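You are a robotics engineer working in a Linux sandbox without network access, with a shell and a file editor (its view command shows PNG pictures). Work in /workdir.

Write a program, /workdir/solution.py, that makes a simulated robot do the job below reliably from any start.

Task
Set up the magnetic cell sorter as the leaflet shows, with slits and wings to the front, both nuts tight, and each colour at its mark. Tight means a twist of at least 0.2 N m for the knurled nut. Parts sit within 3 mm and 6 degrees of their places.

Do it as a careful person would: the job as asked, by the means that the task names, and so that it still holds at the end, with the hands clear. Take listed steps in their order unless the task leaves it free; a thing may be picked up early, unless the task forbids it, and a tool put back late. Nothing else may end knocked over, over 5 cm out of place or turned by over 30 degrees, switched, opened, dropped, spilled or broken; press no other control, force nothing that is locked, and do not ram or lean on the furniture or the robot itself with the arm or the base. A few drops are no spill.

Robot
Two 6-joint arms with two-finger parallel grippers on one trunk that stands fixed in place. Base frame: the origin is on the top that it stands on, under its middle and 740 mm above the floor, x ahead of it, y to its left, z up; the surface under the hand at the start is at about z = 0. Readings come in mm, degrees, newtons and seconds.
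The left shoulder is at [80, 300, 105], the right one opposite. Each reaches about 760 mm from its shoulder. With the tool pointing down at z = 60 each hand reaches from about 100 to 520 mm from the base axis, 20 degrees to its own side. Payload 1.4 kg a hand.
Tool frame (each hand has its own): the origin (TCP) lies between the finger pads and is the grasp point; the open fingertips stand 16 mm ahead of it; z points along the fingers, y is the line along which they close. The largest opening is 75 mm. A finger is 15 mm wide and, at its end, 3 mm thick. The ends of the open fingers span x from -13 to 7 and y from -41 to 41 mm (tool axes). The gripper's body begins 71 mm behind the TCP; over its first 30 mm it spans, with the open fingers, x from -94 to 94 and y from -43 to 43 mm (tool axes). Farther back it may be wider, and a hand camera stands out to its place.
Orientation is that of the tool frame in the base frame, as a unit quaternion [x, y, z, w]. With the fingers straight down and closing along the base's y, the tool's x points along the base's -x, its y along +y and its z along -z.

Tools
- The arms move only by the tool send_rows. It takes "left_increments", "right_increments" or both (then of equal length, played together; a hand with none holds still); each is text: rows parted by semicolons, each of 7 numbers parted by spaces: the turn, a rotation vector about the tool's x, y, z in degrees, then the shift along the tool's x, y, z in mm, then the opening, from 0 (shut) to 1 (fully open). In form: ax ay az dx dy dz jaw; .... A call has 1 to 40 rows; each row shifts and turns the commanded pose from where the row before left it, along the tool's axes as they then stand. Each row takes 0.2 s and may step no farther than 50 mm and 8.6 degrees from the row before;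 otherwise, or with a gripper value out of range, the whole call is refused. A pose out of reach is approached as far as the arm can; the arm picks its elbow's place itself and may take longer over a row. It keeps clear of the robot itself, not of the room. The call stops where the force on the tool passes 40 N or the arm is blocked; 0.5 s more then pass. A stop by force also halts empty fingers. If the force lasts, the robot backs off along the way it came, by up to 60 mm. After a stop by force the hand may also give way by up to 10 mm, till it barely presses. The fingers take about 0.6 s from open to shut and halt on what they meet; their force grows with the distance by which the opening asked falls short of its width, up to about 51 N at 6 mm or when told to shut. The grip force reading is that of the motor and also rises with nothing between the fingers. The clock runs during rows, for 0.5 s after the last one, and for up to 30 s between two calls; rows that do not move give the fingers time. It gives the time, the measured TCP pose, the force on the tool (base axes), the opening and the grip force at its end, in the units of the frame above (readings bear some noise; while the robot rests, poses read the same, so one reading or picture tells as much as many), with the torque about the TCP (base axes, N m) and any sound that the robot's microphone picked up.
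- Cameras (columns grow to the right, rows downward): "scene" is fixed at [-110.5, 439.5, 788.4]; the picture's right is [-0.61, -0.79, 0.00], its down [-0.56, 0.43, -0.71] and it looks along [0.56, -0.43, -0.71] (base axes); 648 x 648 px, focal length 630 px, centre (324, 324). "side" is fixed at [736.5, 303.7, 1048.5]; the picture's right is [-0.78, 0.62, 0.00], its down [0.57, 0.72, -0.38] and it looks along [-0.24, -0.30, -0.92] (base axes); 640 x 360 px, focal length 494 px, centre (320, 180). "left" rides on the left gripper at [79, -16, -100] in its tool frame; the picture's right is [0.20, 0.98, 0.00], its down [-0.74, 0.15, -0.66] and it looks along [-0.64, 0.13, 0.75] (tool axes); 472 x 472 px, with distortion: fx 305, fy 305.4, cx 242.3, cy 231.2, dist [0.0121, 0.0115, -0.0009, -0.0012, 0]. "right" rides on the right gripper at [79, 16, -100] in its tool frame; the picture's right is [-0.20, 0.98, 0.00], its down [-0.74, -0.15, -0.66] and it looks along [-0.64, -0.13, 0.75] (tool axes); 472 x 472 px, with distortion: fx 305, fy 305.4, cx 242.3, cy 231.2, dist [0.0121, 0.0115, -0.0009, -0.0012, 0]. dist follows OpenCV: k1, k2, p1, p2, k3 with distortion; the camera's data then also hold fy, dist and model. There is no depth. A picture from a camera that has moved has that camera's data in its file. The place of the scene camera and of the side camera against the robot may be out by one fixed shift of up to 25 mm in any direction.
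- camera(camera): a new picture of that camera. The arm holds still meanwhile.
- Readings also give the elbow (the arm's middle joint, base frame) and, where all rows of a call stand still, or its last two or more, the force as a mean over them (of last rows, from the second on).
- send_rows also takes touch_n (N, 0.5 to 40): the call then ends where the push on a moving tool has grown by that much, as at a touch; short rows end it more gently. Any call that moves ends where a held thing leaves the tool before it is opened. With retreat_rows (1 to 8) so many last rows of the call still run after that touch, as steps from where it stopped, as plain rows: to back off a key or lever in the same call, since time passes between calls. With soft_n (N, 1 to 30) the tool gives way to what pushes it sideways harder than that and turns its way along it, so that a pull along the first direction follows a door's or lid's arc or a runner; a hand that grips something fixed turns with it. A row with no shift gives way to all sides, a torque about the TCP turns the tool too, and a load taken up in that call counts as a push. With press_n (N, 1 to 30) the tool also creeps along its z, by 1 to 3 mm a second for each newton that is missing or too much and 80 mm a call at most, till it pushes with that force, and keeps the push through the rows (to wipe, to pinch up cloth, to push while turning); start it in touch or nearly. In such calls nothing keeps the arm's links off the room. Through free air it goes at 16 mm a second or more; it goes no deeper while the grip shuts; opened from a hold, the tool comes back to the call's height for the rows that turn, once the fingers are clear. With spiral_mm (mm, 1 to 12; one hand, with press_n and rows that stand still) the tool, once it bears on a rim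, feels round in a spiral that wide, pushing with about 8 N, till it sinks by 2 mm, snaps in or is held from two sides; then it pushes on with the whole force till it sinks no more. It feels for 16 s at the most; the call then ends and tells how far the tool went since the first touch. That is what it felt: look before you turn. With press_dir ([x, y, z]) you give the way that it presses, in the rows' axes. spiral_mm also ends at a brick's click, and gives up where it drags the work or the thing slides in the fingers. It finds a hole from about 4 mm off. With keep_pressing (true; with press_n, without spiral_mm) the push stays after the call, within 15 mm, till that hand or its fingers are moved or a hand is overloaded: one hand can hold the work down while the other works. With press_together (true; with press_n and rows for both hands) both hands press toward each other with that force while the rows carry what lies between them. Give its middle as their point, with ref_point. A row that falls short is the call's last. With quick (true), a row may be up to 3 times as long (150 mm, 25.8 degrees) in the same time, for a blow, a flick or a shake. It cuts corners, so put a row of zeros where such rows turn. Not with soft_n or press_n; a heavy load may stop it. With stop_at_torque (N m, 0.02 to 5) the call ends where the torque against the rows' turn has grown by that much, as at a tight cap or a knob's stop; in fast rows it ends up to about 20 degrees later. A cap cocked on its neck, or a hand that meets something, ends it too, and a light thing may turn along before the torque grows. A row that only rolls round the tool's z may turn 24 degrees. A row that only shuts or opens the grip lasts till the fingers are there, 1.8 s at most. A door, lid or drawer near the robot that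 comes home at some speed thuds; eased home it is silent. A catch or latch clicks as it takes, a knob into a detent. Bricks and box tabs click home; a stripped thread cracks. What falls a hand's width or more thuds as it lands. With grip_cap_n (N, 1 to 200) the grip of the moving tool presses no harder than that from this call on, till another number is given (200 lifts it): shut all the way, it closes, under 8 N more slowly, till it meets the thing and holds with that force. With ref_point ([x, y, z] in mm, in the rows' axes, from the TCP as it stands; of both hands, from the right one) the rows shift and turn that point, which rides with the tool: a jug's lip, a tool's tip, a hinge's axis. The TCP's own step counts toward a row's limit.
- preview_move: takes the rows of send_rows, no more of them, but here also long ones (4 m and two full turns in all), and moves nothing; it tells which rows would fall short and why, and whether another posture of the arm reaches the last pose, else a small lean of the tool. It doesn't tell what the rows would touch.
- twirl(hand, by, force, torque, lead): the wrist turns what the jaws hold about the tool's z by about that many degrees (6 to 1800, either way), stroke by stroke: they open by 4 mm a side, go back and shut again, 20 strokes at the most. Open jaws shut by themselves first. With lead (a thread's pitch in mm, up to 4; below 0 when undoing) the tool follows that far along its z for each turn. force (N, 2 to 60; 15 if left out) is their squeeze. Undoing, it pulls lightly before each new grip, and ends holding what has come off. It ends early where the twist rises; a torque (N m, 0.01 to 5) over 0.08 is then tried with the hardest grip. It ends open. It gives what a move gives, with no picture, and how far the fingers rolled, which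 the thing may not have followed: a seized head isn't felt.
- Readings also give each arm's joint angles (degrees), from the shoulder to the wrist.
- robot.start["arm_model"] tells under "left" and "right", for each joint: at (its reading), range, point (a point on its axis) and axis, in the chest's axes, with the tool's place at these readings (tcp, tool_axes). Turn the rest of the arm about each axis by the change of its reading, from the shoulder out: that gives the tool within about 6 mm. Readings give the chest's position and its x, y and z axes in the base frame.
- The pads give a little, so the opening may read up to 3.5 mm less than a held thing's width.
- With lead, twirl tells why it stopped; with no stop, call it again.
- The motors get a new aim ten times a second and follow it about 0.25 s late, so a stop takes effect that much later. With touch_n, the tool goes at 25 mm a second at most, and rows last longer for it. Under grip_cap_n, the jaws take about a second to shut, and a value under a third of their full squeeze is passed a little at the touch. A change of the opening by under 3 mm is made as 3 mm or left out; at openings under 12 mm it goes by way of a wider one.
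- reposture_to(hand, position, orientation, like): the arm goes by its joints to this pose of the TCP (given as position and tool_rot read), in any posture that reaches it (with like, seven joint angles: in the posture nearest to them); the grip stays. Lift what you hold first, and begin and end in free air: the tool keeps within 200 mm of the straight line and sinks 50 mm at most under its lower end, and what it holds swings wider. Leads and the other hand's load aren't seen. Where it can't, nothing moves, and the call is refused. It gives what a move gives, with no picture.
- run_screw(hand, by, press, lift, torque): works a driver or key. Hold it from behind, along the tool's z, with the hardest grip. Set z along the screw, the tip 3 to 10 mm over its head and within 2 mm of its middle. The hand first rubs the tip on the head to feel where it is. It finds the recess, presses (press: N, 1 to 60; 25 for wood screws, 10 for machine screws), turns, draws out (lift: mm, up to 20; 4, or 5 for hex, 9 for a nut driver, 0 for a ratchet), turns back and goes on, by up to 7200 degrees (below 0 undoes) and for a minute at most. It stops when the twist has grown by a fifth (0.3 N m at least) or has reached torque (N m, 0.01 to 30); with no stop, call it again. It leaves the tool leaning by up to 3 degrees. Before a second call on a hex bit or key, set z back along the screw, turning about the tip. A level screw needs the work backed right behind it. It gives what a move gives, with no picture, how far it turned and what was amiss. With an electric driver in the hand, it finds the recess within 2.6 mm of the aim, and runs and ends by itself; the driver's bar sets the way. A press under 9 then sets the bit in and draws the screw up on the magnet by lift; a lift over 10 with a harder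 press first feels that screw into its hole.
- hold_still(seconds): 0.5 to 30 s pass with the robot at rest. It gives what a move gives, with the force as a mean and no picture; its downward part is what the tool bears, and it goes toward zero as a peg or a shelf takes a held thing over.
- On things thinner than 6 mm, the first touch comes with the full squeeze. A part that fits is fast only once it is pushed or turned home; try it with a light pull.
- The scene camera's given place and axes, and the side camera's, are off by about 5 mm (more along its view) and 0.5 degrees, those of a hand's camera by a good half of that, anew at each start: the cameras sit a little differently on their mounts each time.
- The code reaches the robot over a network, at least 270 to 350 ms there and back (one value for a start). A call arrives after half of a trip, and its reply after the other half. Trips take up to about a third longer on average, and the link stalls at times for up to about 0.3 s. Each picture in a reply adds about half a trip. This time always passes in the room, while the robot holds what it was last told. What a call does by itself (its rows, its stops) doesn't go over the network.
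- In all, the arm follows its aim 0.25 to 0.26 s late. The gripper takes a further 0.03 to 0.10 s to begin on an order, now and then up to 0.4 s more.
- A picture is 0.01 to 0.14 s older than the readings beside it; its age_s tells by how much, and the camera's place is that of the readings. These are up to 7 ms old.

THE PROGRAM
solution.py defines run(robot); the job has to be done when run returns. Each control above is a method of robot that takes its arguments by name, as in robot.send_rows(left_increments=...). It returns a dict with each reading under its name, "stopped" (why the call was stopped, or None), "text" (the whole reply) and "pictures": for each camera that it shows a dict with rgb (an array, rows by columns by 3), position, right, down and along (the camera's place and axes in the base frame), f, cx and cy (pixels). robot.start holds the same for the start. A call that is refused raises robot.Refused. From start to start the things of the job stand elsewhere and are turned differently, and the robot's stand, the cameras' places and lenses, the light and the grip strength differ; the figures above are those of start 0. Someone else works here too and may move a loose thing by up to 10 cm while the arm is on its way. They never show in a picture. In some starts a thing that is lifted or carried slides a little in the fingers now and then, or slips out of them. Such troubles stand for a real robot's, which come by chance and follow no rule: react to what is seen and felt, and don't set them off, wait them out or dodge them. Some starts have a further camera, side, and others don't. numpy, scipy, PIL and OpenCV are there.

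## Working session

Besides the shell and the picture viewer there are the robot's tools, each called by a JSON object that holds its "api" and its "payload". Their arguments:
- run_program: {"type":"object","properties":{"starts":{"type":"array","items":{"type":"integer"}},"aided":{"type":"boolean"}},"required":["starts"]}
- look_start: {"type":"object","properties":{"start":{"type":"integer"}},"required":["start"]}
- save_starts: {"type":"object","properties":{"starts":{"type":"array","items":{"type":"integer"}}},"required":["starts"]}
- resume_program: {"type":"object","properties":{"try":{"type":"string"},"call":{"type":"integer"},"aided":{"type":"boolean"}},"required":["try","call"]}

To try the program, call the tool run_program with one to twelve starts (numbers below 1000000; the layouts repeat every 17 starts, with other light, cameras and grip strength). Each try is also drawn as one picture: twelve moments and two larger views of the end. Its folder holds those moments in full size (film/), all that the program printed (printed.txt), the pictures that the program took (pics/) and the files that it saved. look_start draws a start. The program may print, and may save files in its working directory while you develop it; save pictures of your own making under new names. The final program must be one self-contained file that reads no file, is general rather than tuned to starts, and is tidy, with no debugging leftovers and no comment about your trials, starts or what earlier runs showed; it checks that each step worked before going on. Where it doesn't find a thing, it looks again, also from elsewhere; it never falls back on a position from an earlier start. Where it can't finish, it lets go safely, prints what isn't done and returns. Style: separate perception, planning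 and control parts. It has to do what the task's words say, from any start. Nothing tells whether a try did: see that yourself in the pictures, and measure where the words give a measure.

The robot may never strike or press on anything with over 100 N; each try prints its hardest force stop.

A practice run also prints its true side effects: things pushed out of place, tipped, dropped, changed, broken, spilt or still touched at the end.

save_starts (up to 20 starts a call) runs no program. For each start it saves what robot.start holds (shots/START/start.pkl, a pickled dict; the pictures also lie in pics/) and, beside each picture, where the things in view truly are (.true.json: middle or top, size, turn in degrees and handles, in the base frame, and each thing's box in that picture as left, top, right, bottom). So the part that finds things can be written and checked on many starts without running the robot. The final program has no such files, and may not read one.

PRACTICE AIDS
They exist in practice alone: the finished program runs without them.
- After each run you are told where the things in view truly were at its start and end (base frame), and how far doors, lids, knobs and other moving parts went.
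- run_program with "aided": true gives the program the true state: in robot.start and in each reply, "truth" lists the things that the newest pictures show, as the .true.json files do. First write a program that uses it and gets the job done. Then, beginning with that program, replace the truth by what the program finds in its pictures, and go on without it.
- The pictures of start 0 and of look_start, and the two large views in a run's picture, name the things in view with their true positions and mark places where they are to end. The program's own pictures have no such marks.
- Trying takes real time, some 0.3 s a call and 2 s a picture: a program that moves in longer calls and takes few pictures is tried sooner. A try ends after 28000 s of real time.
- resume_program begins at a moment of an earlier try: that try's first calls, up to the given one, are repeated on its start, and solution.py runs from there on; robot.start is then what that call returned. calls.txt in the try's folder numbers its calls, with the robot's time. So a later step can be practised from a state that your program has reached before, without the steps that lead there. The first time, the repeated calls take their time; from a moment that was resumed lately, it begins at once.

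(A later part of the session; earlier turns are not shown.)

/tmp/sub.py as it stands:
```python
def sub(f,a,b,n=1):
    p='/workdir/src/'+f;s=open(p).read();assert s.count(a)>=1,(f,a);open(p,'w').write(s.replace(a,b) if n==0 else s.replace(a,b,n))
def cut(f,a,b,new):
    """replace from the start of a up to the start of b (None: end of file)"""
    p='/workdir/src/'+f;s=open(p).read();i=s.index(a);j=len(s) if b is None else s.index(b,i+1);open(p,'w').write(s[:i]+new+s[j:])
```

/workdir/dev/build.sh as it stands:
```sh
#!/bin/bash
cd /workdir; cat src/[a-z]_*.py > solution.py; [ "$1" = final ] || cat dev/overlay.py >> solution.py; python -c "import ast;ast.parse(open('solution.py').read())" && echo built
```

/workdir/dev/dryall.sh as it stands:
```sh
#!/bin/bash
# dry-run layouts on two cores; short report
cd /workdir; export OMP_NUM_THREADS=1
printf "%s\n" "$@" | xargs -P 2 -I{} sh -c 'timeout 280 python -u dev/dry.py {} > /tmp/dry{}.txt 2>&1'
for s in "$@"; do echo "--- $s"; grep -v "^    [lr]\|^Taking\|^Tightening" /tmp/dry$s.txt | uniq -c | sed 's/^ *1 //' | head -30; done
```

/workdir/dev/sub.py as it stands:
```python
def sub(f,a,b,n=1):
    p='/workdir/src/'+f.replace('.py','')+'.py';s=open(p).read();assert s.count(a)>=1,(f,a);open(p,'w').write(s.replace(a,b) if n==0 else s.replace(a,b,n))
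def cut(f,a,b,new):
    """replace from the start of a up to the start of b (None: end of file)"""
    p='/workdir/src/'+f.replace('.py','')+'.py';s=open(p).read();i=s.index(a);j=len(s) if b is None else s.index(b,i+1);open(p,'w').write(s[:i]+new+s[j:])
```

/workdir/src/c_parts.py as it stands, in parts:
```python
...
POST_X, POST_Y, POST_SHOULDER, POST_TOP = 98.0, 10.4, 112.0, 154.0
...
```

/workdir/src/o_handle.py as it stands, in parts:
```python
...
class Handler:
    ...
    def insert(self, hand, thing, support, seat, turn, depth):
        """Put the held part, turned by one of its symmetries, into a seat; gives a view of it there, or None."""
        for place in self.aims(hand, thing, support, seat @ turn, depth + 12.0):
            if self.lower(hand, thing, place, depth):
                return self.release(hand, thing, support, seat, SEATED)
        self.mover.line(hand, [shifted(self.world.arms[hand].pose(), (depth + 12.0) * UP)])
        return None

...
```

```bash
cd /workdir; cat src/e_world.py
```

```text
# ----------------------------------------------- perception: the world model

SEATED = (0.4, 0.4, 0.3, 0.3, 0.3, 0.5)


def resting(shift, turn):
    """The doubt about a thing that lies flat on the table."""
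    return (shift, shift, 0.02, 0.01, 0.01, turn)


def levelled(T, z=0.0):
    return flat_pose(*T[:2, 3], yaw_of(T), z)


class Belief:
    """A joint Gaussian over small corrections to everything that is estimated."""

    SIZE = 260

    def __init__(self):
        self.P = np.zeros((self.SIZE, self.SIZE))
        self.owners, self.used = [], 0

    def add(self, owner, size):
        block = slice(self.used, self.used + size)
        self.owners.append((owner, block))
        self.used += size
        return block

    def zeros(self):
        return np.zeros((6, self.SIZE))

    def reset(self, block, sigma):
        self.P[block] = self.P[:, block] = 0
        self.widen(block, sigma)

    def widen(self, block, sigma):
        sigma = np.asarray(sigma, float)
        self.P[block, block] += np.diag(sigma ** 2) if sigma.ndim == 1 else sigma

    def replace(self, block, J):
        """The block's error becomes J times the present errors."""
        self.P[block] = J @ self.P
        self.P[:, block] = self.P @ J.T

    def update(self, measure, H, g):
        """Take in the likelihood exp(g'y - y'Hy/2), where measure() gives y and its Jacobian."""
        done = np.zeros(self.SIZE)
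        for _ in range(4):
            y, J = measure()
            PJ = self.P @ J.T
            K = PJ @ np.linalg.inv(np.eye(len(H)) + H @ J @ PJ)
            step = K @ (g - H @ (y - J @ done)) - done
            for owner, block in self.owners:
                owner.correct(step[block])
            done += step
            if np.abs(step).max() < 0.3:
                break
        self.P -= K @ H @ PJ.T
        self.P = (self.P + self.P.T) / 2


class FixedCamera:
    SIGMA = (14, 14, 14, 0.6, 0.6, 0.6)

    def __init__(self, belief, stated):
        self.belief, self.T, self.block = belief, stated, belief.add(self, 6)
        self.forget()

    def forget(self):
        self.belief.reset(self.block, self.SIGMA)

    def correct(self, step):
        self.T = self.T @ twist(step)

    def camera(self):
        J = self.belief.zeros()
        J[:, self.block] = adjoint(self.T)
        return self.T, J


class ArmModel:
    """Where an arm truly is: its readings plus the errors of its foot, its joints and its camera mount.

    Each joint has five error terms: offset, gain, give under weight, play, and a part that fades with posture.
    """

    MIDDLE = np.array([20.0, 20.0, 85.0, 60.0, 90.0, 0.0])
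    USUAL = np.array([[0, 0.3, -1.0, 0.7, -0.2, 0], [0, 0.27, -0.12, 0, -0.1, 0], [0, 0.05, 0.27, 0.38, 0.6, 0],
                      [-0.11, -0.05, -0.02, -0.02, -0.04, -0.03], [0, 0, 0, 0, 0, 0]], float)
    SPREAD = np.array([[0.6, 0.8, 1.2, 1.8, 1.3, 2.4], [0.1, 0.3, 0.3, 0.4, 0.3, 0.1], [0, 0.1, 0.15, 0.3, 0.4, 0.2],
                       [0.04, 0.03, 0.02, 0.03, 0.04, 0.04], [0.04, 0.04, 0.05, 0.07, 0.07, 0.07]], float)
    USUAL_FOOT, FOOT = (3.0, 0.0, -2.0, 0.0, -1.0, 0.0), (7, 3, 2.5, 0.25, 0.35, 0.3)
    MOUNT = (1.5, 1.5, 3.6, 0.25, 0.2, 0.2)
    PLAY = 0.13

    def __init__(self, belief, hand, reading, camera):
        self.belief, self.hand, self.kin = belief, hand, Kinematics(hand)
        root = pose(p=self.kin.root)
        self.foot, self.terms = root @ twist(self.USUAL_FOOT) @ inv(root), self.USUAL.copy()
        self.stated_mount = inv(reading) @ camera
        self.mount = self.stated_mount
        self.q, self.side = self.kin.inverse(reading)[0], np.zeros(6)
        self.width, self.load = 75.0, 0.0
        self.block = belief.add(self, 42)
        self.fading = slice(self.block.stop - 6, self.block.stop)
        self.forget()

    def forget(self):
        self.belief.reset(self.block, np.concatenate([self.FOOT, self.MOUNT, self.SPREAD.ravel()]))

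    def correct(self, step):
        root = pose(p=self.kin.root)
        self.foot = self.foot @ root @ twist(step[:6]) @ inv(root)
        self.mount = self.mount @ twist(step[6:12])
        self.terms += step[12:].reshape(5, 6)

    def side_after(self, path):
        """On which side of its play each joint stands after going through these joint angles."""
        side, q = self.side, self.q
        for to in path:
            side, q = np.clip(side + (to - q) / self.PLAY, -1, 1), to
        return side

    def moved(self, q, side):
        keep = np.exp(-np.linalg.norm(q - self.q) / 25.0)
        self.terms[4] *= keep
        self.belief.P[self.fading] *= keep
        self.belief.P[:, self.fading] *= keep
        self.belief.widen(self.fading, self.SPREAD[4] * np.sqrt(1 - keep ** 2))
        self.q, self.side = q, side

    def factors(self, q, side):
        return np.array([np.ones(6), (q - self.MIDDLE) / 57.3, self.kin.gravity(q, self.load), side, np.ones(6)])

    def error(self, q, side):
        return (self.terms * self.factors(q, side)).sum(0)

    def true_joints(self):
        return self.q + self.error(self.q, self.side)

    def reading_for(self, q):
        """What the joints read when they truly stand at q."""
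        return q - self.error(q - self.terms[0], self.side)

    def pose(self):
        return self.foot @ self.kin.forward(self.true_joints())

    def root(self):
        """Where the arm's upright axis stands on the table."""
        return planar(apply(self.foot, self.kin.root))

    def frame(self):
        """The tool's true pose, and how it moves (in the base frame) with each error."""
        factors = self.factors(self.q, self.side)
        at, along, T = self.kin.axes(self.q + (self.terms * factors).sum(0))
        screws = adjoint(self.foot) @ np.vstack([np.radians(np.cross(at, along)).T, along.T])
        J = self.belief.zeros()
        J[:, self.block] = np.hstack([adjoint(self.foot @ pose(p=self.kin.root)), np.zeros((6, 6))]
                                     + [screws * f for f in factors])
        return self.foot @ T, J

    def camera(self):
        T, J = self.frame()
        J[:, self.block.start + 6:self.block.start + 12] = adjoint(T @ self.mount)
        return T @ self.mount, J


class Thing:
    """A rigid thing whose pose is given in the frame of its parent: the table (None), a thing or an arm."""

    def __init__(self, belief, kind, shape, colour=None):
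        self.belief, self.kind, self.shape, self.colour = belief, kind, shape, colour
        self.name = f"{colour} {kind}" if kind in ("tube", "strainer") else kind
        self.parent = self.local = self.origin = None
        self.seated, self.misses = False, 0
        self.block = belief.add(self, 6)

    @property
    def known(self):
        return self.local is not None

    @property
    def small(self):
        return self.kind in ("tube", "strainer", "nut", "column")

    @property
    def held(self):
        return isinstance(self.parent, ArmModel) or (self.parent is not None and self.parent.held)

    def lineage(self):
        """The things that it rests on, from the table up, and itself."""
        return (self.parent.lineage() if isinstance(self.parent, Thing) else []) + [self]

    def middle(self):
        return apply(self.pose(), self.shape.ball()[0])

    def correct(self, step):
        if self.known and step.any():
            self.local = self.local @ twist(step)

    def pose(self):
        return self.local if self.parent is None else self.parent.pose() @ self.local

    def frame(self):
        T, J = (np.eye(4), self.belief.zeros()) if self.parent is None else self.parent.frame()
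        T = T @ self.local
        J[:, self.block] = adjoint(T)
        return T, J

    def put(self, parent, local, sigma):
        """Start afresh from a pose; sigma is given along the parent's axes."""
        self.parent, self.local = parent, np.array(local, float)
        self.belief.reset(self.block, np.zeros(6))
        self.loosen(sigma)

    def loosen(self, sigma):
        turn = adjoint(pose(self.local[:3, :3].T))
        self.belief.widen(self.block, turn @ np.diag(np.square(sigma, dtype=float)) @ turn.T)

    def hand_to(self, parent):
        """Keep the pose, but from now on move with another parent."""
        T, J = self.frame()
        P, JP = (np.eye(4), self.belief.zeros()) if parent is None else parent.frame()
        self.belief.replace(self.block, adjoint(inv(T)) @ (J - JP))
        self.parent, self.local = parent, inv(P) @ T


def relative(frame, of):
    """The pose of one frame in another, with the Jacobian along its own axes."""
    (C, JC), (T, JT) = frame(), of()
    return inv(C) @ T, adjoint(inv(T)) @ (JT - JC)


class Fit:
    """A shape's outline matched to the edges of a picture, from a pose A (camera frame) with covariance S."""

    NOISE, NUISANCE = 0.45, np.array([0.15, 0.15, 0.2, 0.35])

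    def __init__(self, picture, shape, A, S, shown):
        self.picture, self.shape, self.A, self.shown = picture, shape, A, shown
        self.S = S + np.diag([1e-4] * 6)
        self.start, self.weight = A, np.zeros(0)
        self.quality = self.count = self.share = self.surprise = 0.0
        if self.choose_points():
            doubt = self.doubt(self.S)
            if doubt > 1.3:
                doubt = self.search()
            for reach in [r for r in (9.0, 6.0, 4.0) if r < 3.5 * doubt] + [3.0, 2.0, 2.0]:
                if reach > 2.0 and not self.choose_points():
                    break
                self.refine(reach)

    def choose_points(self):
        points = self.shape.outline(inv(self.A)[:3, 3])
        self.points = points[self.shown(self.A, points[:, :3])]
        self.share = len(self.points) / max(len(points), 1)
        if len(self.points) < 8:
            self.quality = self.count = 0.0
            return False
        self.linearise()
        return True

    def linearise(self):
        R, P = self.A[:3, :3], self.points
        X = apply(self.A, P[:, :3])
        self.uv, self.n = self.picture.normals(X, P[:, 3:6] @ R.T, P[:, 6:9] @ R.T)
        self.J = self.slopes(X, P[:, :3], self.n)
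        self.weight = P[:, 12] * np.clip(Shape.STEP * self.picture.f[0] / X[:, 2] / 3.0, 0.3, 1.3)

    def slopes(self, X, P, n):
        """Pixels moved along n for each small motion of the shape."""
        nf = n * self.picture.f
        g = np.column_stack([nf / X[:, 2:], -(nf * X[:, :2]).sum(1) / X[:, 2] ** 2]) @ self.A[:3, :3]
        return np.hstack([g, np.radians(np.cross(P, g))])

    def doubt(self, S):
        return float(np.sqrt(np.percentile(((self.J @ S) * self.J).sum(1), 85)))

    def search(self):
        """Slide the outline over the picture to where it agrees best; gives the doubt that is left, in pixels."""
        middle = np.tile(self.points[:, :3].mean(0), (2, 1))
        J = self.slopes(apply(self.A, middle), middle, np.eye(2))
        spread = J @ self.S @ J.T + 0.5 * np.eye(2)
        radius = min(3.2 * np.sqrt(np.linalg.eigvalsh(spread)[1]), 40.0)
        steps = np.arange(-16, 17) * max(1.0, radius / 16)
        shifts = np.stack(np.meshgrid(steps, steps), -1).reshape(-1, 2)
        far = ((shifts @ np.linalg.inv(spread)) * shifts).sum(1)
        shifts, far = shifts[far < 11], far[far < 11]
        some = slice(None, None, len(self.uv) // 110 + 1)
        score = self.weight[some] @ self.picture.agreement(self.uv[some], self.n[some], self.points[some, 9:12], shifts)
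        gain = self.S @ J.T @ np.linalg.inv(spread)
        self.A = self.A @ twist(gain @ shifts[(score / self.weight[some].sum() - 0.004 * far).argmax()])
        return self.doubt(self.S - gain @ J @ self.S)

    def refine(self, reach):
        self.linearise()
        offset, clear, lighter = self.picture.edges(self.uv, self.n, self.points[:, 9:12], reach)
        J = np.column_stack([self.J, self.n, np.ones(len(offset)), lighter])
        prior = np.zeros((10, 10))
        prior[:6, :6], prior[6:, 6:] = np.linalg.inv(self.S), np.diag(self.NUISANCE ** -2)
        away = np.concatenate([untwist(inv(self.start) @ self.A), np.zeros(4)])
        x = np.zeros(10)
        for scale in (0.6, 0.35, 0.25):
            w = self.weight * clear / (1 + ((offset - J @ x) / (scale * reach)) ** 2) ** 1.5 / self.NOISE ** 2
            H, g = J.T @ (J * w[:, None]), J.T @ (w * offset)
            x = np.linalg.solve(H + prior, g - prior @ away)
        self.A = self.A @ twist(x[:6])
        self.residual, self.used = offset - J @ x, w
        self.count = self.weight @ (clear * (np.abs(self.residual) < 1.0))
        self.quality = self.count / self.weight.sum()
        self.surprise = float((away + x)[:6] @ prior[:6, :6] @ (away + x)[:6])
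        spare = H[:6, 6:] @ np.linalg.inv((H + prior)[6:, 6:])
        self.H = H[:6, :6] - spare @ H[6:, :6]
        self.g = g[:6] - spare @ g[6:] - self.H @ x[:6]

    def verdict(self, small):
        """True where the shape is there, False where it should show but does not, else None."""
        if self.quality > 0.55 and self.count > (7 if small else 25) and self.surprise < 22:
            return True
        if self.share > 0.5 and self.weight.sum() > (9 if small else 40) and (self.quality < 0.4 or self.surprise >= 22):
            return False
        return None

    def score(self):
        """Matched outline less unmatched outline."""
        return self.count * (2 - 1 / self.quality) if self.quality else -np.inf

    def likelihood(self):
        """Information and gradient about the fitted pose, allowing for flaws in the shape."""
        middle, radius = self.shape.ball()
        flaws = np.diag(np.square([0.12] * 3 + [min(0.4, 12.0 / radius)] * 3))
        depth = (middle - inv(self.A)[:3, 3]) * min(0.02, 0.5 / radius)
        flaws[:3, :3] += np.outer(depth, depth)
        soften = np.linalg.inv(np.eye(6) + self.H @ flaws)
        H = soften @ self.H
        return (H + H.T) / 2, soften @ self.g


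class View:
    """A picture, and how the arms stood when it was taken."""

    def __init__(self, picture, stance):
        self.picture, self.name, self.stance, self.T = picture, picture.name, stance, picture.stated
        self.verdict, self.screens = {}, []


class World:
    """The estimate of the arms, the cameras and the things on the table."""

    NUDGE = resting(3.0, 2.0)

    def __init__(self, start):
        self.belief = belief = Belief()
        pictures = {name: Picture(name, data) for name, data in start["pictures"].items()}
        self.arms = {hand: ArmModel(belief, hand, read_pose(start, hand), pictures[hand].stated) for hand in HANDS}
        self.cameras = {name: self.arms.get(name) or FixedCamera(belief, p.stated) for name, p in pictures.items()}
        self.greys = {}
        self.stand, self.rack = Thing(belief, "stand", stand_shape()), Thing(belief, "rack", rack_shape())
        self.bar = Thing(belief, "bar", bar_shape())
        self.nuts = [Thing(belief, "nut", nut_shape()) for _ in range(2)]
        self.tubes = [Thing(belief, "tube", tube_shape(c), c) for c in COLOURS]
        self.columns = [Thing(belief, "column", column_shape()) for _ in range(4)]
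        self.strainers = [Thing(belief, "strainer", strainer_shape(c), c) for c in COLOURS]
        self.tube_holder = Thing(belief, "tube holder", holder_shape(-18.7, 18.7, 29.1))
        self.column_holder = Thing(belief, "column holder", holder_shape(-14.6, 21.3, 49.2))
        self.spare_holder = Thing(belief, "spare holder", holder_shape(-19.0, 19.0, 16.0, True))
        self.leaflet = Thing(belief, "leaflet", leaflet_shape())
        self.things = [self.stand, self.bar, self.rack, self.column_holder, self.tube_holder, self.spare_holder,
                       *self.tubes, *self.strainers, *self.nuts, *self.columns, self.leaflet]
        self.ground = np.zeros((0, 3))
        self.table = np.array([(x, y, 0.0) for x in (40, 80) for y in (-280, 280)])
        for arm in self.arms.values():
            self.claim(arm.kin.spheres(arm.q)[0], 58.0)
            self.claim([arm.kin.root], 115.0)

    def claim(self, points, margin):
        """Count the room round these points as part of the work place."""
        ring = margin * axis_rot(2, np.arange(0, 360, 30))[:, :, 0]
        ground = np.vstack([self.ground, (np.asarray(points)[:, None] + ring).reshape(-1, 3)])
        self.ground = ground[ConvexHull(ground[:, :2]).vertices]

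    def inland(self, points):
        """How far points lie inside what is known to be table."""
        edge = ConvexHull(self.table[:, :2]).equations
        return -(points[..., :2] @ edge[:, :2].T + edge[:, 2]).max(-1)

    def known(self):
        return [t for t in self.things if t.known]

    def held_by(self, hand):
        return next((t for t in self.things if t.parent is self.arms[hand]), None)

    def view(self, name, data):
        picture = Picture(name, data)
        if name in self.arms:
            arm = self.arms[name]
            arm.moved(arm.kin.inverse(picture.stated @ inv(arm.stated_mount))[0], arm.side)
        view = View(picture, self.stance())
        view.T = self.cameras[name].camera()[0]
        grey = picture.table_colour(view.T)
        if grey is not None:
            self.greys[name] = grey
        picture.balance(self.greys.get(name, np.full(3, Picture.GREY)))
        return view

    def stance(self):
        return {hand: (arm.q, arm.side, arm.width, arm.load) for hand, arm in self.arms.items()}

    def assume(self, stance):
        for hand, (q, side, width, load) in stance.items():
            arm = self.arms[hand]
            arm.moved(q, side)
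            arm.width, arm.load = width, load

    @contextmanager
    def meanwhile(self):
        """For work on earlier views; afterwards the arms' models stand as the arms do."""
        stance = self.stance()
        yield
        self.assume(stance)

    def recall(self, view):
        """Put the arms' models back to how they stood for a view."""
        self.assume(view.stance)
        view.T = self.cameras[view.name].camera()[0]

    def screens(self, view):
        """Everything that can hide something in a view: (thing, shape, pose in the camera's frame)."""
        back = inv(view.T)
        found = [(t, t.shape, back @ t.pose()) for t in self.known()]
        for hand, arm in self.arms.items():
            found.append((arm, gripper_shape(round(arm.width)), back @ arm.pose()))
            if hand != view.name:
                found.append((arm, limb_shape(arm.kin, arm.true_joints()), back @ arm.foot))
        return [(owner, shape, inv(A), apply(A, shape.ball()[0]), shape.ball()[1]) for owner, shape, A in found]

    @staticmethod
    def clear(picture, screens, X, but=None):
        """Which points (camera frame) lie in the picture with nothing in front of them."""
        ok = picture.sees(X)
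        rays, depth = unit(X), np.linalg.norm(X, axis=1)
        for owner, shape, back, middle, radius in screens:
            along = rays @ middle
            near = ok & (middle @ middle - along ** 2 < (radius + 3) ** 2) & (along - radius < depth)
            if owner is not but and near.any():
                ok[near] = ~shape.hides(back[:3, 3], apply(back, X[near]), 1.0)
        return ok

    def shown(self, view, thing, screens):
        return lambda A, P: (self.clear(view.picture, screens, apply(A, P), thing)
                             & ~thing.shape.hides(inv(A)[:3, 3], P, -0.4))

    def fit(self, view, thing, screens, guess=None, sigma=np.zeros(6)):
        """Match a thing where it is believed to be, or else at a guessed pose in the base frame; sigma adds to the doubt."""
        camera = self.cameras[view.name].camera
        A, J = relative(camera, thing.frame if guess is None else lambda: (guess, self.belief.zeros()))
        S = 2.0 * J @ self.belief.P @ J.T
        if guess is not None:
            S[:2] = S[:, :2] = 0
        turn = adjoint(pose((view.T @ A)[:3, :3].T))
        return Fit(view.picture, thing.shape, A, S + turn @ np.diag(np.square(sigma, dtype=float)) @ turn.T,
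                   self.shown(view, thing, screens))

    def verdict(self, view, thing, fit):
        """As the fit's own verdict, but a match with a like thing that is known to be there does not count."""
        middle = apply(view.T @ fit.A, thing.shape.ball()[0])
        if any(t is not thing and t.name == thing.name and np.linalg.norm(t.middle() - middle) < 12.0 for t in self.known()):
            return False
        return fit.verdict(thing.small)

    def follow(self, view, thing, screens):
        """Match a thing where it is believed to be, or a little off that where it shows clearly that it was nudged."""
        fit = self.fit(view, thing, screens)
        if view.name in HANDS and thing.parent is None and fit.share > 0.3 and (fit.quality < 0.7 or fit.surprise > 14.0):
            wide = self.fit(view, thing, screens, sigma=self.NUDGE)
            if self.verdict(view, thing, wide) and wide.quality > max(0.7, fit.quality + (0.15 if fit.surprise < 14.0 else -0.05)):
                thing.loosen(self.NUDGE)
                return wide
        return fit

    def plausible(self, view, thing, fit):
        """Whether a match that was found without the belief's help agrees with it."""
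        A, J = relative(self.cameras[view.name].camera, thing.frame)
        H, y = fit.likelihood()[0], untwist(inv(fit.A) @ A)
        return y @ np.linalg.solve(np.eye(6) + 2.0 * H @ J @ self.belief.P @ J.T, H @ y) < 25

    def accept(self, view, thing, fit):
        camera = self.cameras[view.name].camera

        def measure():
            A, J = relative(camera, thing.frame)
            return untwist(inv(fit.A) @ A), J

        self.belief.update(measure, *fit.likelihood())
        view.T = camera()[0]

    def sight_fingers(self, view):
        """The open fingers tell how the hand's camera sits on its mount."""
        arm = self.arms.get(view.name)
        if arm is not None and arm.width > 74:
            A, J = relative(arm.camera, arm.frame)
            fit = Fit(view.picture, gripper_shape(75), A, 2.0 * J @ self.belief.P @ J.T,
                      lambda A, P: view.picture.sees(apply(A, P)))
            if fit.quality > 0.6:
                self.accept(view, arm, fit)

    def observe(self, view, things):
        """Take in what a view shows of these things; gives for each True (seen), False (not there) or None."""
        self.recall(view)
        verdict, screens = {}, None
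        for thing in things:
            if thing.known:
                screens = screens or self.screens(view)
                fit = self.follow(view, thing, screens)
                verdict[thing] = self.verdict(view, thing, fit)
                if verdict[thing]:
                    before = view.T
                    self.accept(view, thing, fit)
                    screens = screens if np.abs(untwist(inv(before) @ view.T)).max() < 0.3 else None
        return verdict
```

```bash
cd /workdir; cat src/j_stand.py src/i_rake.py; cat /tmp/dry6.txt | head -30
```

```text
# ------------------------------------------- planning: a good place for the stand

ORDER = ("rack", "tube", "bar", "nut", "column", "strainer")
SEATS = {"rack": 1, "tube": 4, "bar": 1, "nut": 2, "column": 4, "strainer": 4}
POSTS = np.array([-POST_X, POST_X]) + 1j * POST_Y


def built(world, T, kind):
    """(shape, pose) of the stand at T and of all that sits on it before a kind of part is due."""
    shapes = {thing.kind: thing.shape for thing in world.things}
    return [(world.stand.shape, T)] + [(shapes[earlier], T @ seat_on_stand(earlier, i))
                                       for earlier in ORDER[:ORDER.index(kind)] for i in range(SEATS[earlier])]


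def turned_about(place, grip, headings):
    """Tool poses that hold an upright part at a place with a grip, for each heading of the fingers."""
    return pose(axis_rot(2, headings + 90.0 - np.angle(planar(grip[:3, 1]), deg=True)), place) @ grip


def longest_stroke(arm, place, grip, room=None, heights=(-7.0, 18.0)):
    """The headings at which the longest clockwise stroke on a nut begins and ends."""
    headings = np.angle(planar(place) - arm.root(), deg=True) + np.arange(112.0, -113.0, -4.0)
    tools = turned_about(place, grip, headings)
    q, slack = arm.kin.inverse(inv(arm.foot) @ np.stack([shifted(tools, (0, 0, z)) for z in heights]))
    ok = slack.min(0) > 6.0
    if room is not None and ok.any():
        ok[ok] = room.clearance(arm.hand, q[0, ok], 38.0, alone=True) > 2.0
    ends = np.flatnonzero(np.diff(np.concatenate([[0], ok, [0]]))).reshape(-1, 2)
    first, last = max(ends, key=lambda run: run[1] - run[0], default=(0, 1))
    return headings[first], headings[last - 1]


class Fitness:
    """How hard it is to fit all parts, for any pose of the stand. It is tabled by each seat's distance and turn."""

    RADII, TURNS, WORST = np.arange(180.0, 700.0, 20.0), np.arange(0.0, 361.0, 12.0), 80.0
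    SAMPLES = {"rack": ((0,), 1.0), "tube": ((0, 3), 1.0), "bar": ((0,), 2.0), "nut": ((0, 1), 1.0),
               "column": ((0, 3), 1.0), "strainer": ((0, 3), 1.0)}

    def __init__(self, world):
        self.world, self.tables = world, {}
        room = Room(world, [world.stand, world.rack, world.bar, *world.columns, *world.strainers])
        for hand, arm in world.arms.items():
            for kind in ORDER:
                thing = next(t for t in world.things if t.kind == kind)
                grips = self.between_posts(hand) if kind == "rack" else grips_for(thing, np.eye(4), (0, -40, 40), TILTS[TILTS >= 0])
                turns = self.TURNS if kind in ("rack", "bar", "column") else np.zeros(1)
                seats = shifted(lying_at(arm.root() + self.RADII[:, None], np.exp(1j * np.radians(turns))),
                                seat_on_stand(kind)[2, 3] * UP)
                if kind == "column":
                    taking = np.array([rate(arm, kind, c.pose(), grips, lift_for(c), room, True)[0]
                                       for c in world.columns if c.known] or [0.0])
                    grips = grips.cheapest(np.minimum(taking, taking.min(0) + 4.0).mean(0), 160)[0]
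                if kind == "nut":
                    arcs = [max(np.subtract(*longest_stroke(arm, T[0, :3, 3], grip)) for grip in grips.poses) for T in seats]
                    cost = 400.0 / (np.array(arcs)[:, None] + 1.0)
                else:
                    cost = (rate(arm, kind, seats, grips, rise_for(kind), turning=thing.small)[0] + grips.cost).min(-1, initial=np.inf)
                cost = np.broadcast_to(np.minimum(cost, self.WORST), (len(self.RADII), len(self.TURNS)))
                self.tables[hand, kind] = 0.7 * cost + 0.3 * maximum_filter(cost, 3, mode=("nearest", "wrap"))

    def between_posts(self, hand):
        """The grips on the rack with which the hand fits between the stand's posts."""
        grips, (points, girth) = grips_for(self.world.rack, np.eye(4)), hand_points(hand, 47)
        tools = np.stack([shifted(seat_on_stand("rack") @ grips.poses, (0, 0, z)) for z in (0, rise_for("rack"))])
        gap = (self.world.stand.shape.distance(carry(tools, points)) - girth).min((0, 2))
        return grips.cheapest(np.where(gap > 4.0, 8.0 / np.maximum(gap, 4.0), np.inf), 90)[0]

    def __call__(self, place, turn):
        total = 0.0
        for kind, (indices, weight) in self.SAMPLES.items():
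            for index in indices:
                seat, costs = place + turn * planar(seat_on_stand(kind, index)[:3, 3]), []
                for hand, arm in self.world.arms.items():
                    out = seat - arm.root()
                    at = [(np.abs(out) - self.RADII[0]) / 20.0, np.angle(turn / out, deg=True) % 360.0 / 12.0]
                    costs.append(map_coordinates(self.tables[hand, kind], at, order=1, cval=self.WORST))
                total = total + weight * np.min(costs, 0)
        return total


class Tow(NamedTuple):
    """A pull on one post of the stand: the tool's poses, and the stand's poses that they bring along."""
    hand: str
    post: complex
    tools: np.ndarray
    track: np.ndarray


class Shift(NamedTuple):
    """The pulls that bring the stand to a pose, and the loose parts that must be moved first."""
    score: float
    tows: list
    goal: np.ndarray
    in_the_way: list


class StandPlanner:
    """Searches for up to three straight pulls on the stand's posts that bring it where the job can be done."""

    STEP, STEPS, GYRATION, MARGIN, RUIN = 20.0, 11, 90.0, 16.0, 120.0
    WAYS = np.exp(2j * np.pi * np.arange(16) / 16)
    RIM = np.concatenate([np.linspace(a, b, n, endpoint=False) for a, b, n in (
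        (-117 - 57j, 117 - 57j, 9), (117 - 57j, 117 + 57j, 5), (117 + 57j, -117 + 57j, 9), (-117 + 57j, -117 - 57j, 5))])
    GRIPS = np.array([(62, 58), (72, 50), (85, 42), (98, 28)], float)
    WALLS = {"rack": 18.0, "tube": 48.0, "bar": 93.0, "nut": 142.0, "column": 175.0, "strainer": 205.0}
    NODE = np.dtype([("place", complex), ("turn", complex), ("cost", float), ("touched", int), ("barred", int),
                     ("free", int), ("parent", int), ("post", complex), ("way", complex), ("steps", int)])

    def __init__(self, world, fitness):
        self.world, self.fitness, T = world, fitness, world.stand.pose()
        self.parts = [t for t in world.known() if t.kind in ORDER and not t.seated]
        self.loose = [t for t in self.parts if t.parent is None]
        self.room = Room(world, [world.stand, *self.loose])
        self.nodes = np.array([(planar(T[:3, 3]), planar(T[:3, 0]), 0, 0, 0, 0, -1, 0, 0, 0)], self.NODE)
        bare = Room(world, [world.stand, *self.parts])
        self.accesses = [self.access(part, bare) for part in self.parts]
        self.prices = np.array([self.RUIN if part not in self.loose else 6.0 if part.kind == "strainer" else 4.0 for part in self.parts])
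        self.note_barred(self.nodes)
        self.chart()
        self.grow()

    def access(self, part, room):
        """Spheres that cover the arm, for each of a few ways to take a part; None if there is no way at all."""
        ways, T = [], part.pose()
        grips = grips_for(part, T)
        for arm in self.world.arms.values():
            cost, turn = rate(arm, part.kind, T, grips, lift_for(part), room, True)
            chosen = []
            for k in np.argsort(cost + grips.cost)[:(cost + grips.cost < 14.0).sum()]:
                tool = T @ symmetries(part.kind)[turn[k]] @ grips.poses[k]
                if len(chosen) < 3 and all(np.linalg.norm(apply(tool, (0, 0, -150)) - apply(B, (0, 0, -150))) > 50 for B in chosen):
                    chosen.append(tool)
            ways += [(arm, np.stack([tool, shifted(tool, (0, 0, 20))])) for tool in chosen]
        pull = None if ways or part not in self.loose else Raker(self.world, part, room).best()
        ways += [(self.world.arms[pull.hand], pull.tools[[0, -1]])] if pull else []
        return np.array([apply(arm.foot, arm.kin.spheres(arm.kin.inverse(inv(arm.foot) @ tools)[0])[0])
                         for arm, tools in ways]) if ways else None

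    def note_barred(self, nodes):
        """Note for each pose of the stand, as bits, the parts that it keeps the arms from and those free so far."""
        nodes["barred"] = 0
        for i, (part, balls) in enumerate(zip(self.parts, self.accesses)):
            if balls is not None:
                low = balls[..., 2].min((0, 1)) < 255.0
                z, radii = balls[..., low, 2], Kinematics.RADII[low]
                flat = planar(balls[..., low, :])
                near = np.flatnonzero(np.abs(nodes["place"][:, None] - flat.ravel()).min(1) < 200.0)
                at = (flat - nodes["place"][near, None, None, None]) / nodes["turn"][near, None, None, None]
                x, y = np.abs(at.real), at.imag
                gaps = [np.linalg.norm(np.maximum(np.broadcast_arrays(*sides), 0.0), axis=0) for sides in (
                    (x - 117, np.abs(y) - 57, z - 14), (x - 105, np.abs(y) - 18, z - self.WALLS[part.kind]),
                    (np.abs(x - POST_X) - 6, np.abs(y - POST_Y) - 6, z - POST_TOP))]
                nodes["barred"][near] |= (np.min(gaps, 0) < radii).any((2, 3)).all(1) << i
        nodes["free"] |= ~nodes["barred"]

    def price(self, bits, free):
        """What it costs to get these parts out of the way."""
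        bits, free = (a[:, None] >> np.arange(len(self.parts)) & 1 for a in (bits, free))
        return (bits * np.where(free, self.prices, self.RUIN)).sum(1)

    def cells(self, nodes):
        return self.room.cell(spatial(nodes["place"][:, None] + nodes["turn"][:, None] * self.RIM))

    def chart(self):
        """Maps of where the stand's rim may be, and of the loose parts that it would touch there."""
        def apart(taken):
            return cv2.distanceTransform((~taken).astype(np.uint8), cv2.DIST_L2, 3) * Room.CELL

        def too_near(distance):
            return distance < min(self.MARGIN, distance[self.cells(self.nodes)].min() - 2.5)

        grid = spatial(planar(np.moveaxis(np.indices(Room.CELLS), 0, -1) * Room.CELL + Room.CORNER))
        self.open = ~too_near(apart(self.room.height > 0)) & ~too_near(self.world.inland(grid) + self.MARGIN + 8.0)
        self.touches = np.zeros(Room.CELLS, int)
        for i, part in enumerate(self.parts):
            if part in self.loose:
                taken = np.zeros(Room.CELLS, bool)
                taken[self.room.cell(apply(part.pose(), part.shape.skin(5.0)))] = True
                self.touches |= too_near(apart(taken) - 4.0) << i

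    def grow(self):
        roots, first = np.array([arm.root() for arm in self.world.arms.values()]), 0
        for _ in range(3):
            parent, post, way = (a.ravel() for a in np.meshgrid(np.arange(first, len(self.nodes)), POSTS, self.WAYS))
            front, first = self.nodes[parent], len(self.nodes)
            front["parent"], front["post"], front["way"], front["steps"] = parent, post, way, 0
            front["cost"] += 2.0
            reach, found = np.ones((len(front), 2), bool), [self.nodes[:0]]
            for _ in range(self.STEPS + 1):
                distance = np.abs((front["place"] + front["turn"] * front["post"])[:, None] - roots)
                reach &= (distance > 270.0) & (distance < 690.0)
                cells = self.cells(front)
                front["touched"] |= np.bitwise_or.reduce(self.touches[cells], 1)
                alive = reach.any(1) & self.open[cells].all(1)
                front, reach = front[alive], reach[alive]
                found.append(front[front["steps"] > 1])
                front["place"], front["turn"] = towed(front["place"], front["turn"], front["post"], self.STEP * front["way"], self.GYRATION)
                front["steps"] += 1
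                front["cost"] += 0.1
            found = np.concatenate(found)
            found["cost"] += self.price(found["touched"] & ~self.nodes["touched"][found["parent"]], found["free"])
            nodes = np.concatenate([self.nodes, found])
            cell = np.stack([nodes["place"].real / 25.0, nodes["place"].imag / 25.0, np.angle(nodes["turn"], deg=True) / 12.0])
            stuck = self.price(np.full(len(nodes), -1), self.nodes["free"][nodes["parent"].clip(0)]) // self.RUIN
            rank = np.argsort(nodes["cost"])
            keep = rank[np.unique((np.array([1e6, 1e3, 1.0]) @ cell.round() + 1e9 * stuck)[rank], return_index=True)[1]]
            found = nodes[keep[keep >= first]]
            self.note_barred(found)
            self.nodes = np.concatenate([self.nodes, found])

    def tow(self, node):
        """How a hand can make the pull that leads to a node, or None."""
        start = self.nodes[node["parent"]]
        states = [(start["place"], start["turn"])]
        for _ in range(node["steps"]):
            states.append(towed(*states[-1], node["post"], self.STEP * node["way"], self.GYRATION))
        place, turn = np.array(states).T
        track, post, best = lying_at(place, turn), place + turn * node["post"], (np.inf, None)
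        grip, swerve, share = (a.reshape(-1, 1) for a in np.meshgrid(np.arange(4), np.arange(-60, 61, 15), (1.0, 0.5, 0.0)))
        some = np.linspace(0, len(post) - 1, 4).round().astype(int)
        for hand, arm in self.world.arms.items():
            out, (z, tilt) = post - arm.root(), np.moveaxis(self.GRIPS[grip], -1, 0)
            slip = np.angle(turn / turn[0] * out[0] / out, deg=True)
            tools = pose(tool_rot(np.angle(out, deg=True) + swerve + share * slip, tilt), spatial(post, z))
            checked = np.concatenate([tools[:, some], tools[:, [0, -1]] @ pose(p=(0, 0, -55.0))], 1)
            q, slack = arm.kin.inverse(inv(arm.foot) @ checked)
            fit = np.flatnonzero(slack.min(1) > 6.0)
            if len(fit):
                balls = carry(inv(track[[*some, 0, -1]]) @ arm.foot, arm.kin.spheres(q[fit])[0])
                own = np.delete(self.world.stand.shape.distance(balls) - arm.kin.RADII, (16, 17, 18, 19), -1).min((1, 2))
                gap = np.minimum(self.room.clearance(hand, q[fit], 40.0, alone=True).min(1), own)
                cost = (np.where(gap > 8.0, 30.0 / np.maximum(gap, 8.0), np.inf) + 15.0 / slack[fit].min(1) + z[fit, 0] / 40.0
                        + (swerve[fit, 0] / 60.0) ** 2 + (1.0 - share[fit, 0]) * np.abs(slip[-1]) / 40.0)
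                best = min(best, (cost.min(), Tow(hand, node["post"], tools[fit[cost.argmin()]], track)), key=lambda r: r[0])
        return best[1]

    def workable(self, T):
        """Whether the hands have room at the outer seats of the stand at a pose."""
        for kinds, stage in ((("rack", "tube", "bar"), "rack"), (("nut", "column", "strainer"), "nut")):
            room = Room(self.world, [self.world.stand, *self.loose], built(self.world, T, stage))
            for part in {part.kind: part for part in self.parts if part.kind in kinds}.values():
                grips = grips_for(part, np.eye(4), tilts=TILTS[5::2] if part.small else TILTS)
                for index in Fitness.SAMPLES[part.kind][0]:
                    if not any(rate(arm, part.kind, T @ seat_on_stand(part.kind, index), grips, rise_for(part.kind), room)[0].min() < 9.0
                               for arm in self.world.arms.values()):
                        return False
        return True

    def best(self):
        """The best shift of the stand; it may be none."""
        nodes = self.nodes
        score = (nodes["cost"] + self.fitness(nodes["place"], nodes["turn"])
                 + self.price(nodes["barred"] & ~nodes["touched"], nodes["free"]))
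        tows, cramped = {}, []
        for k in np.argsort(score)[:400]:
            chain, node = [k], nodes[k]
            while nodes[chain[0]]["parent"] >= 0:
                chain.insert(0, nodes[chain[0]]["parent"])
            if any(abs(node["place"] - other["place"]) + 100.0 * abs(node["turn"] - other["turn"]) < 45.0 for other in cramped):
                continue
            for index in chain[1:]:
                if index not in tows:
                    tows[index] = self.tow(nodes[index])
                if tows[index] is None:
                    break
            else:
                goal = lying_at(node["place"], node["turn"])
                if len(cramped) > 12 or self.workable(goal):
                    bits = (node["touched"] | node["barred"]) & nodes[0]["free"]
                    return Shift(score[k], [tows[i] for i in chain[1:]], goal,
                                 [part for i, part in enumerate(self.parts) if bits >> i & 1 and part in self.loose])
                cramped.append(node)
        return Shift(np.inf, [], self.world.stand.pose(), [])


# --------------------------------------- planning: sliding things on the table

def towed(place, turn, point, step, gyration):
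    """Where a thing slides to when a point of it, about which it can swivel, is moved by a short step."""
    lever = point * turn
    after = turn * np.exp(1j * np.imag(np.conj(lever) * step) / (gyration ** 2 + np.abs(point) ** 2))
    return place + lever + step - point * after, after


class Pull(NamedTuple):
    """A pull along the table: the tool's poses, and the poses of the part that they bring along."""
    cost: float
    hand: str
    gripped: bool
    tools: np.ndarray
    track: np.ndarray


class Raker:
    """Plans to draw a part nearer that lies too far off to be lifted: by its end, or with a fingertip on its top."""

    TIP = np.array([(x, y, 15.3) for x in (5.8, -7.5) for y in (-3.0, 3.0)])
    STANCES = np.array(list(product(np.arange(-45, 46, 7.5), (36, 42, 47, 52, 56, 59, 62, 64, 66, 68, 70),
                                    np.arange(-105, 106, 15))), float)
    STEP, STEPS, HOVER = 20.0, 10, 22.0

    def __init__(self, world, thing, room=None):
        self.world, self.thing, self.room = world, thing, room or Room(world, [thing])
        self.T = thing.pose()
        self.skin = apply(self.T, thing.shape.skin(10.0))
        self.top, self.middle = self.skin[:, 2].max(), planar(apply(self.T, thing.shape.ball()[0]))

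    def gap(self, hand, tools, width):
        """The free room round the arm at poses of the tool; negative where they are out of reach."""
        arm = self.world.arms[hand]
        q, room = arm.kin.inverse(inv(arm.foot) @ tools)
        gap = np.full(room.shape, -1.0)
        if (room > 1.0).any():
            gap[room > 1.0] = self.room.clearance(hand, q[room > 1.0], width, floor=7.0, alone=True)
        return gap

    def touches(self, hand, spot):
        """(cost, tool pose, point of contact) for the shut fingers laid over a long part's far edge, or on a small one's middle."""
        arm = self.world.arms[hand]
        outward = np.exp(1j * np.angle(spot - arm.root()))
        swerve, tilt, roll = self.STANCES[::1 if self.thing.small else 7].T
        R = tool_rot(np.angle(outward, deg=True) + swerve, tilt) @ axis_rot(2, roll)
        corners = carry(pose(R), self.TIP)
        weight = np.exp(corners[..., 2:].min(1, keepdims=True) - corners[..., 2:])
        tip = (weight * corners).sum(1) / weight.sum(1)
        along = np.arange(0.0, 250.0, 2.0)
        edge = along[self.thing.shape.distance(apply(inv(self.T), spatial(spot + along * outward, 0.7 * self.top))) < 1.0].max(initial=0)
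        edge = -1.0 if self.thing.small else edge
        along = np.arange(edge + 5.0, -3.0, -3.0)[:12]
        tools = pose(R[:, None], spatial(spot + along * outward, self.top) - tip[:, None])
        reach = arm.kin.inverse(inv(arm.foot) @ tools)[1] > 1.5
        fit, farthest = np.flatnonzero(reach.any(1)), reach.argmax(1)
        tools, along = tools[fit, farthest[fit]], along[farthest[fit]]
        gap = np.minimum(self.gap(hand, tools, 0.0), self.gap(hand, shifted(tools, (0, 0, self.HOVER)), 0.0))
        cost = (0.25 * np.minimum(edge + 5.0 - along, 16.0) + 0.04 * tilt[fit] + (swerve[fit] / 30.0) ** 2
                + np.abs(np.sin(np.radians(2 * roll[fit]))))
        return [(cost[k] + 25.0 / gap[k], tools[k], spot + min(along[k], edge) * outward) for k in np.flatnonzero(gap > 4.0)]

    def grips(self, hand):
        """(cost, tool pose, None) for grips on a long part."""
        reach = self.thing.shape.corners[:, 0].max() - 12.0
        grips = grips_for(self.thing, self.T, reach * np.array([-1, -0.8, 0.8, 1]))
        cost, turn = rate(self.world.arms[hand], self.thing.kind, self.T, grips, 5.0, self.room, True)
        tools = self.T @ symmetries(self.thing.kind)[turn] @ grips.poses
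        return [(0.3 * cost[k], tools[k], None) for k in np.flatnonzero(np.isfinite(cost))]

    def worth(self, poses):
        """How hard it is to grip the part at each of these poses."""
        grips, middle = grips_for(self.thing, self.T), planar(carry(poses, self.thing.shape.ball()[0][None])[:, 0])
        return np.min([np.minimum((rate(arm, self.thing.kind, poses, grips, Planner.LIFT)[0] + grips.cost).min(-1), 14.0)
                       + 0.06 * np.maximum(np.abs(middle - arm.root()) - 590.0, 0) for arm in self.world.arms.values()], 0)

    def pull(self, hand, cost, tool, contact, swerve):
        way = self.STEP * np.exp(1j * (np.angle(self.world.arms[hand].root() - planar(tool[:3, 3])) + np.radians(swerve)))
        tools = pose(tool[:3, :3], tool[:3, 3] + spatial(way * np.arange(self.STEPS)))
        states, shape = [(self.middle, 1.0 + 0j)], self.thing.shape
        point = 0.0 if contact is None or self.thing.small else contact - self.middle
        for _ in tools[1:]:
            states.append(towed(*states[-1], point, way, 0.6 * shape.ball()[1]))
        moves = lying_at(*np.array(states).T) @ pose(p=-spatial(self.middle))
        swept = self.room.gaps(carry(moves, self.skin * (1, 1, 0)))
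        gap = np.minimum.accumulate(self.gap(hand, tools, 0.0 if contact is not None else HANDLING[self.thing.kind].width + SPARE))
        count = int(np.cumprod((gap > 3.0) & (swept >= min(swept[0], 8.0))).sum())
        if count < 3:
            return None
        costs = self.worth(moves[2:count] @ self.T) + 0.15 * np.arange(2, count) + 15.0 / gap[2:count]
        count = costs.argmin() + 3
        return Pull(cost + costs.min() + (swerve / 25.0) ** 2, hand, contact is None, tools[:count], moves[:count] @ self.T)

    def holds(self):
        """(hand, cost, tool pose, point of contact) for the best few ways to get hold of the part."""
        half = 0.0 if self.thing.small else self.thing.shape.corners[:, 0].max() - 14.0
        spots = self.middle + planar(self.T[:3, 0]) * np.unique(half * np.linspace(-1, 1, 5))
        found = []
        for hand in HANDS:
            for some in [self.touches(hand, spot) for spot in spots] + ([] if self.thing.small else [self.grips(hand)]):
                found += [(hand, *hold) for hold in sorted(some, key=lambda hold: hold[0])[:(12 if self.thing.small else 4):3]]
        return found

    def frees(self, pull):
        """Whether the part can be taken after a pull, or has at least come in from afar."""
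        T, arms = pull.track[-1], self.world.arms.values()
        return (min(abs(self.middle - arm.root()) for arm in arms) > 600.0
                or any(np.isfinite(rate(arm, self.thing.kind, T, grips_for(self.thing, T), Planner.LIFT, self.room, True)[0]).any()
                       for arm in arms))

    def best(self):
        """The best pull, or None."""
        pulls = [self.pull(*hold, swerve) for hold in self.holds() for swerve in (0.0, -22.0, 22.0)]
        return next(filter(self.frees, sorted(filter(None, pulls), key=lambda pull: pull.cost)), None)
Moving the stand.
Moving the stand.
Laying the rack down for another grip.
    left [587. 163.] tilt 40
Taking the rack.
    right [440. -80.] tilt 8
Taking the green tube.
    right [180. 100.] tilt 35
Taking the orange tube.
    right [268.  95.] tilt 25
Taking the blue tube.
    right [136. 103.] tilt 15
Taking the yellow tube.
    left [224.  98.] tilt 44
Laying the bar down for another grip.
    left [640. -10.] tilt 47
Taking the bar.
    right [500. -20.] tilt 25
Taking the nut.
    right [631. -87.] tilt 40
Tightening the nut.
   stroke right 136.0 tilt 30
Trouble: no nut can be brought to its seat.
Trouble: no nut can be brought to its seat.
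   !! room -0.3
Trouble: no nut can be brought to its seat.
   !! room -1.0
Trouble: no nut can be brought to its seat.
   !! room -2.1
Trouble: no nut can be brought to its seat.
```

View /tmp/dry6.png

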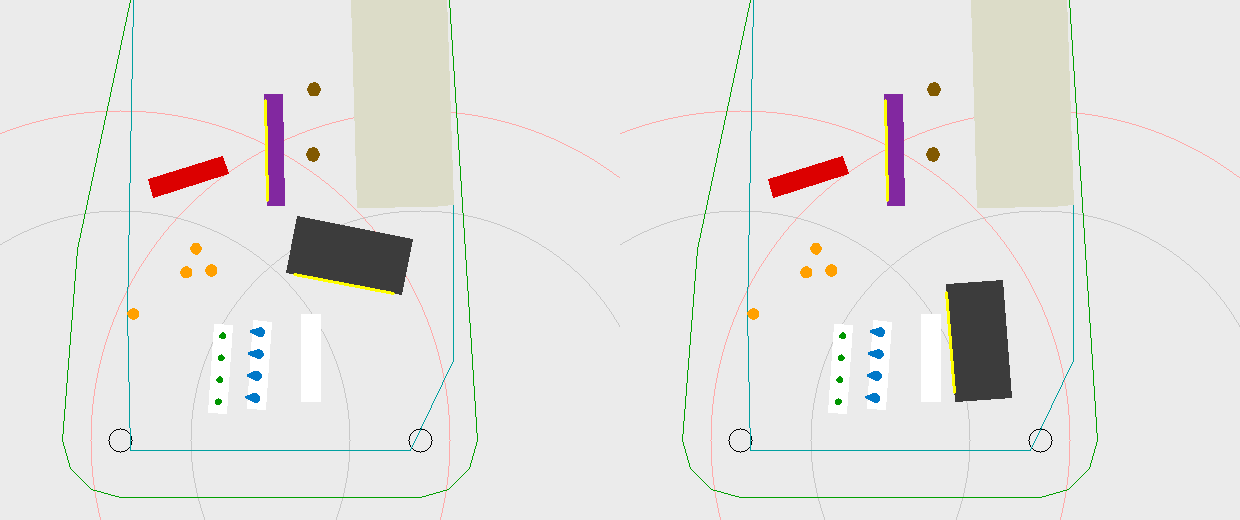

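```bash
cd /workdir; python - <<'E'
import sys
sys.path.insert(0,'dev')
from sub import sub
sub('j_stand',"""                gaps = [np.linalg.norm(np.maximum(np.broadcast_arrays(*sides), 0.0), axis=0) for sides in (
                    (x - 117, np.abs(y) - 57, z - 14), (x - 105, np.abs(y) - 18, z - self.WALLS[part.kind]),
                    (np.abs(x - POST_X) - 6, np.abs(y - POST_Y) - 6, z - POST_TOP))]
                nodes["barred"][near] |= (np.min(gaps, 0) < radii).any((2, 3)).all(1) << i""",
"""                gaps = [np.maximum(np.hypot(dx.clip(0), dy.clip(0)), dz) for dx, dy, dz in (
                    (x - 117, np.abs(y) - 57, z - 14), (x - 105, np.abs(y) - 18, z - self.WALLS[part.kind]),
                    (np.abs(x - POST_X) - 6, np.abs(y - POST_Y) - 6, z - POST_TOP))]
                nodes["barred"][near] |= (np.min(gaps, 0) < radii + 6.0).any((2, 3)).all(1) << i""")
E
dev/build.sh; dev/dryall.sh 0 1 2 3 4 5 6 7 8 9 10 13 2>&1 | grep -v stroke | cut -c1-160 | head -150
```

```text
built
--- 0
Drawing the rack nearer.
Moving the stand.
Laying the bar down for another grip.
Drawing the nut nearer.
Laying the yellow strainer down for another grip.
The sorter is set up.
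== layout 0 robot time 980 cpu 18
--- 1
Drawing the bar nearer.
Drawing the nut nearer.
      2 Moving the stand.
Laying the rack down for another grip.
Laying the bar down for another grip.
Laying the yellow strainer down for another grip.
The sorter is set up.
== layout 1 robot time 1034 cpu 18
--- 2
Drawing the bar nearer.
Setting the rack aside.
      2 Moving the stand.
Laying the bar down for another grip.
Laying the nut down for another grip.
The sorter is set up.
== layout 2 robot time 1060 cpu 23
--- 3
Drawing the bar nearer.
Drawing the nut nearer.
Setting the orange strainer aside.
      2 Moving the stand.
Laying the rack down for another grip.
Laying the bar down for another grip.
The sorter is set up.
== layout 3 robot time 1038 cpu 26
--- 4
Drawing the bar nearer.
Moving the stand.
      2 Drawing the nut nearer.
Moving the stand.
Laying the bar down for another grip.
The sorter is set up.
== layout 4 robot time 1008 cpu 16
--- 5
Drawing the bar nearer.
      2 Moving the stand.
Laying the rack down for another grip.
      2 Laying the bar down for another grip.
Drawing the nut nearer.
Laying the nut down for another grip.
      2 Laying the column down for another grip.
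The sorter is set up.
== layout 5 robot time 1139 cpu 23
--- 6
      2 Moving the stand.
Laying the rack down for another grip.
Drawing the nut nearer.
The sorter is set up.
== layout 6 robot time 1018 cpu 17
--- 7
Drawing the rack nearer.
Setting the bar aside.
Setting the rack aside.
      2 Moving the stand.
      3 Drawing the nut nearer.
Laying the nut down for another grip.
The sorter is set up.
== layout 7 robot time 1114 cpu 35
--- 8
      2 Moving the stand.
Laying the rack down for another grip.
Drawing the nut nearer.
Laying the nut down for another grip.
The sorter is set up.
== layout 8 robot time 997 cpu 22
--- 9
Moving the stand.
      3 Laying the column down for another grip.
The sorter is set up.
== layout 9 robot time 990 cpu 17
--- 10
Drawing the nut nearer.
Setting the rack aside.
      3 Moving the stand.
Trouble: the place is out of reach.
Trouble: the place is out of reach.
Trouble: the place is out of reach.
Trouble: the place is out of reach.
Trouble: the place is out of reach.
Trouble: the place is out of reach.
Trouble: the place is out of reach.
Trouble: the place is out of reach.
Giving up: the place is out of reach.
Not done: nut 1, nut 2, column 1, column 2, column 3, column 4, strainer 1, strainer 2, strainer 3, strainer 4.
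== layout 10 robot time 476 cpu 24
--- 13
Laying the bar down for another grip.
The sorter is set up.
== layout 13 robot time 876 cpu 13
```

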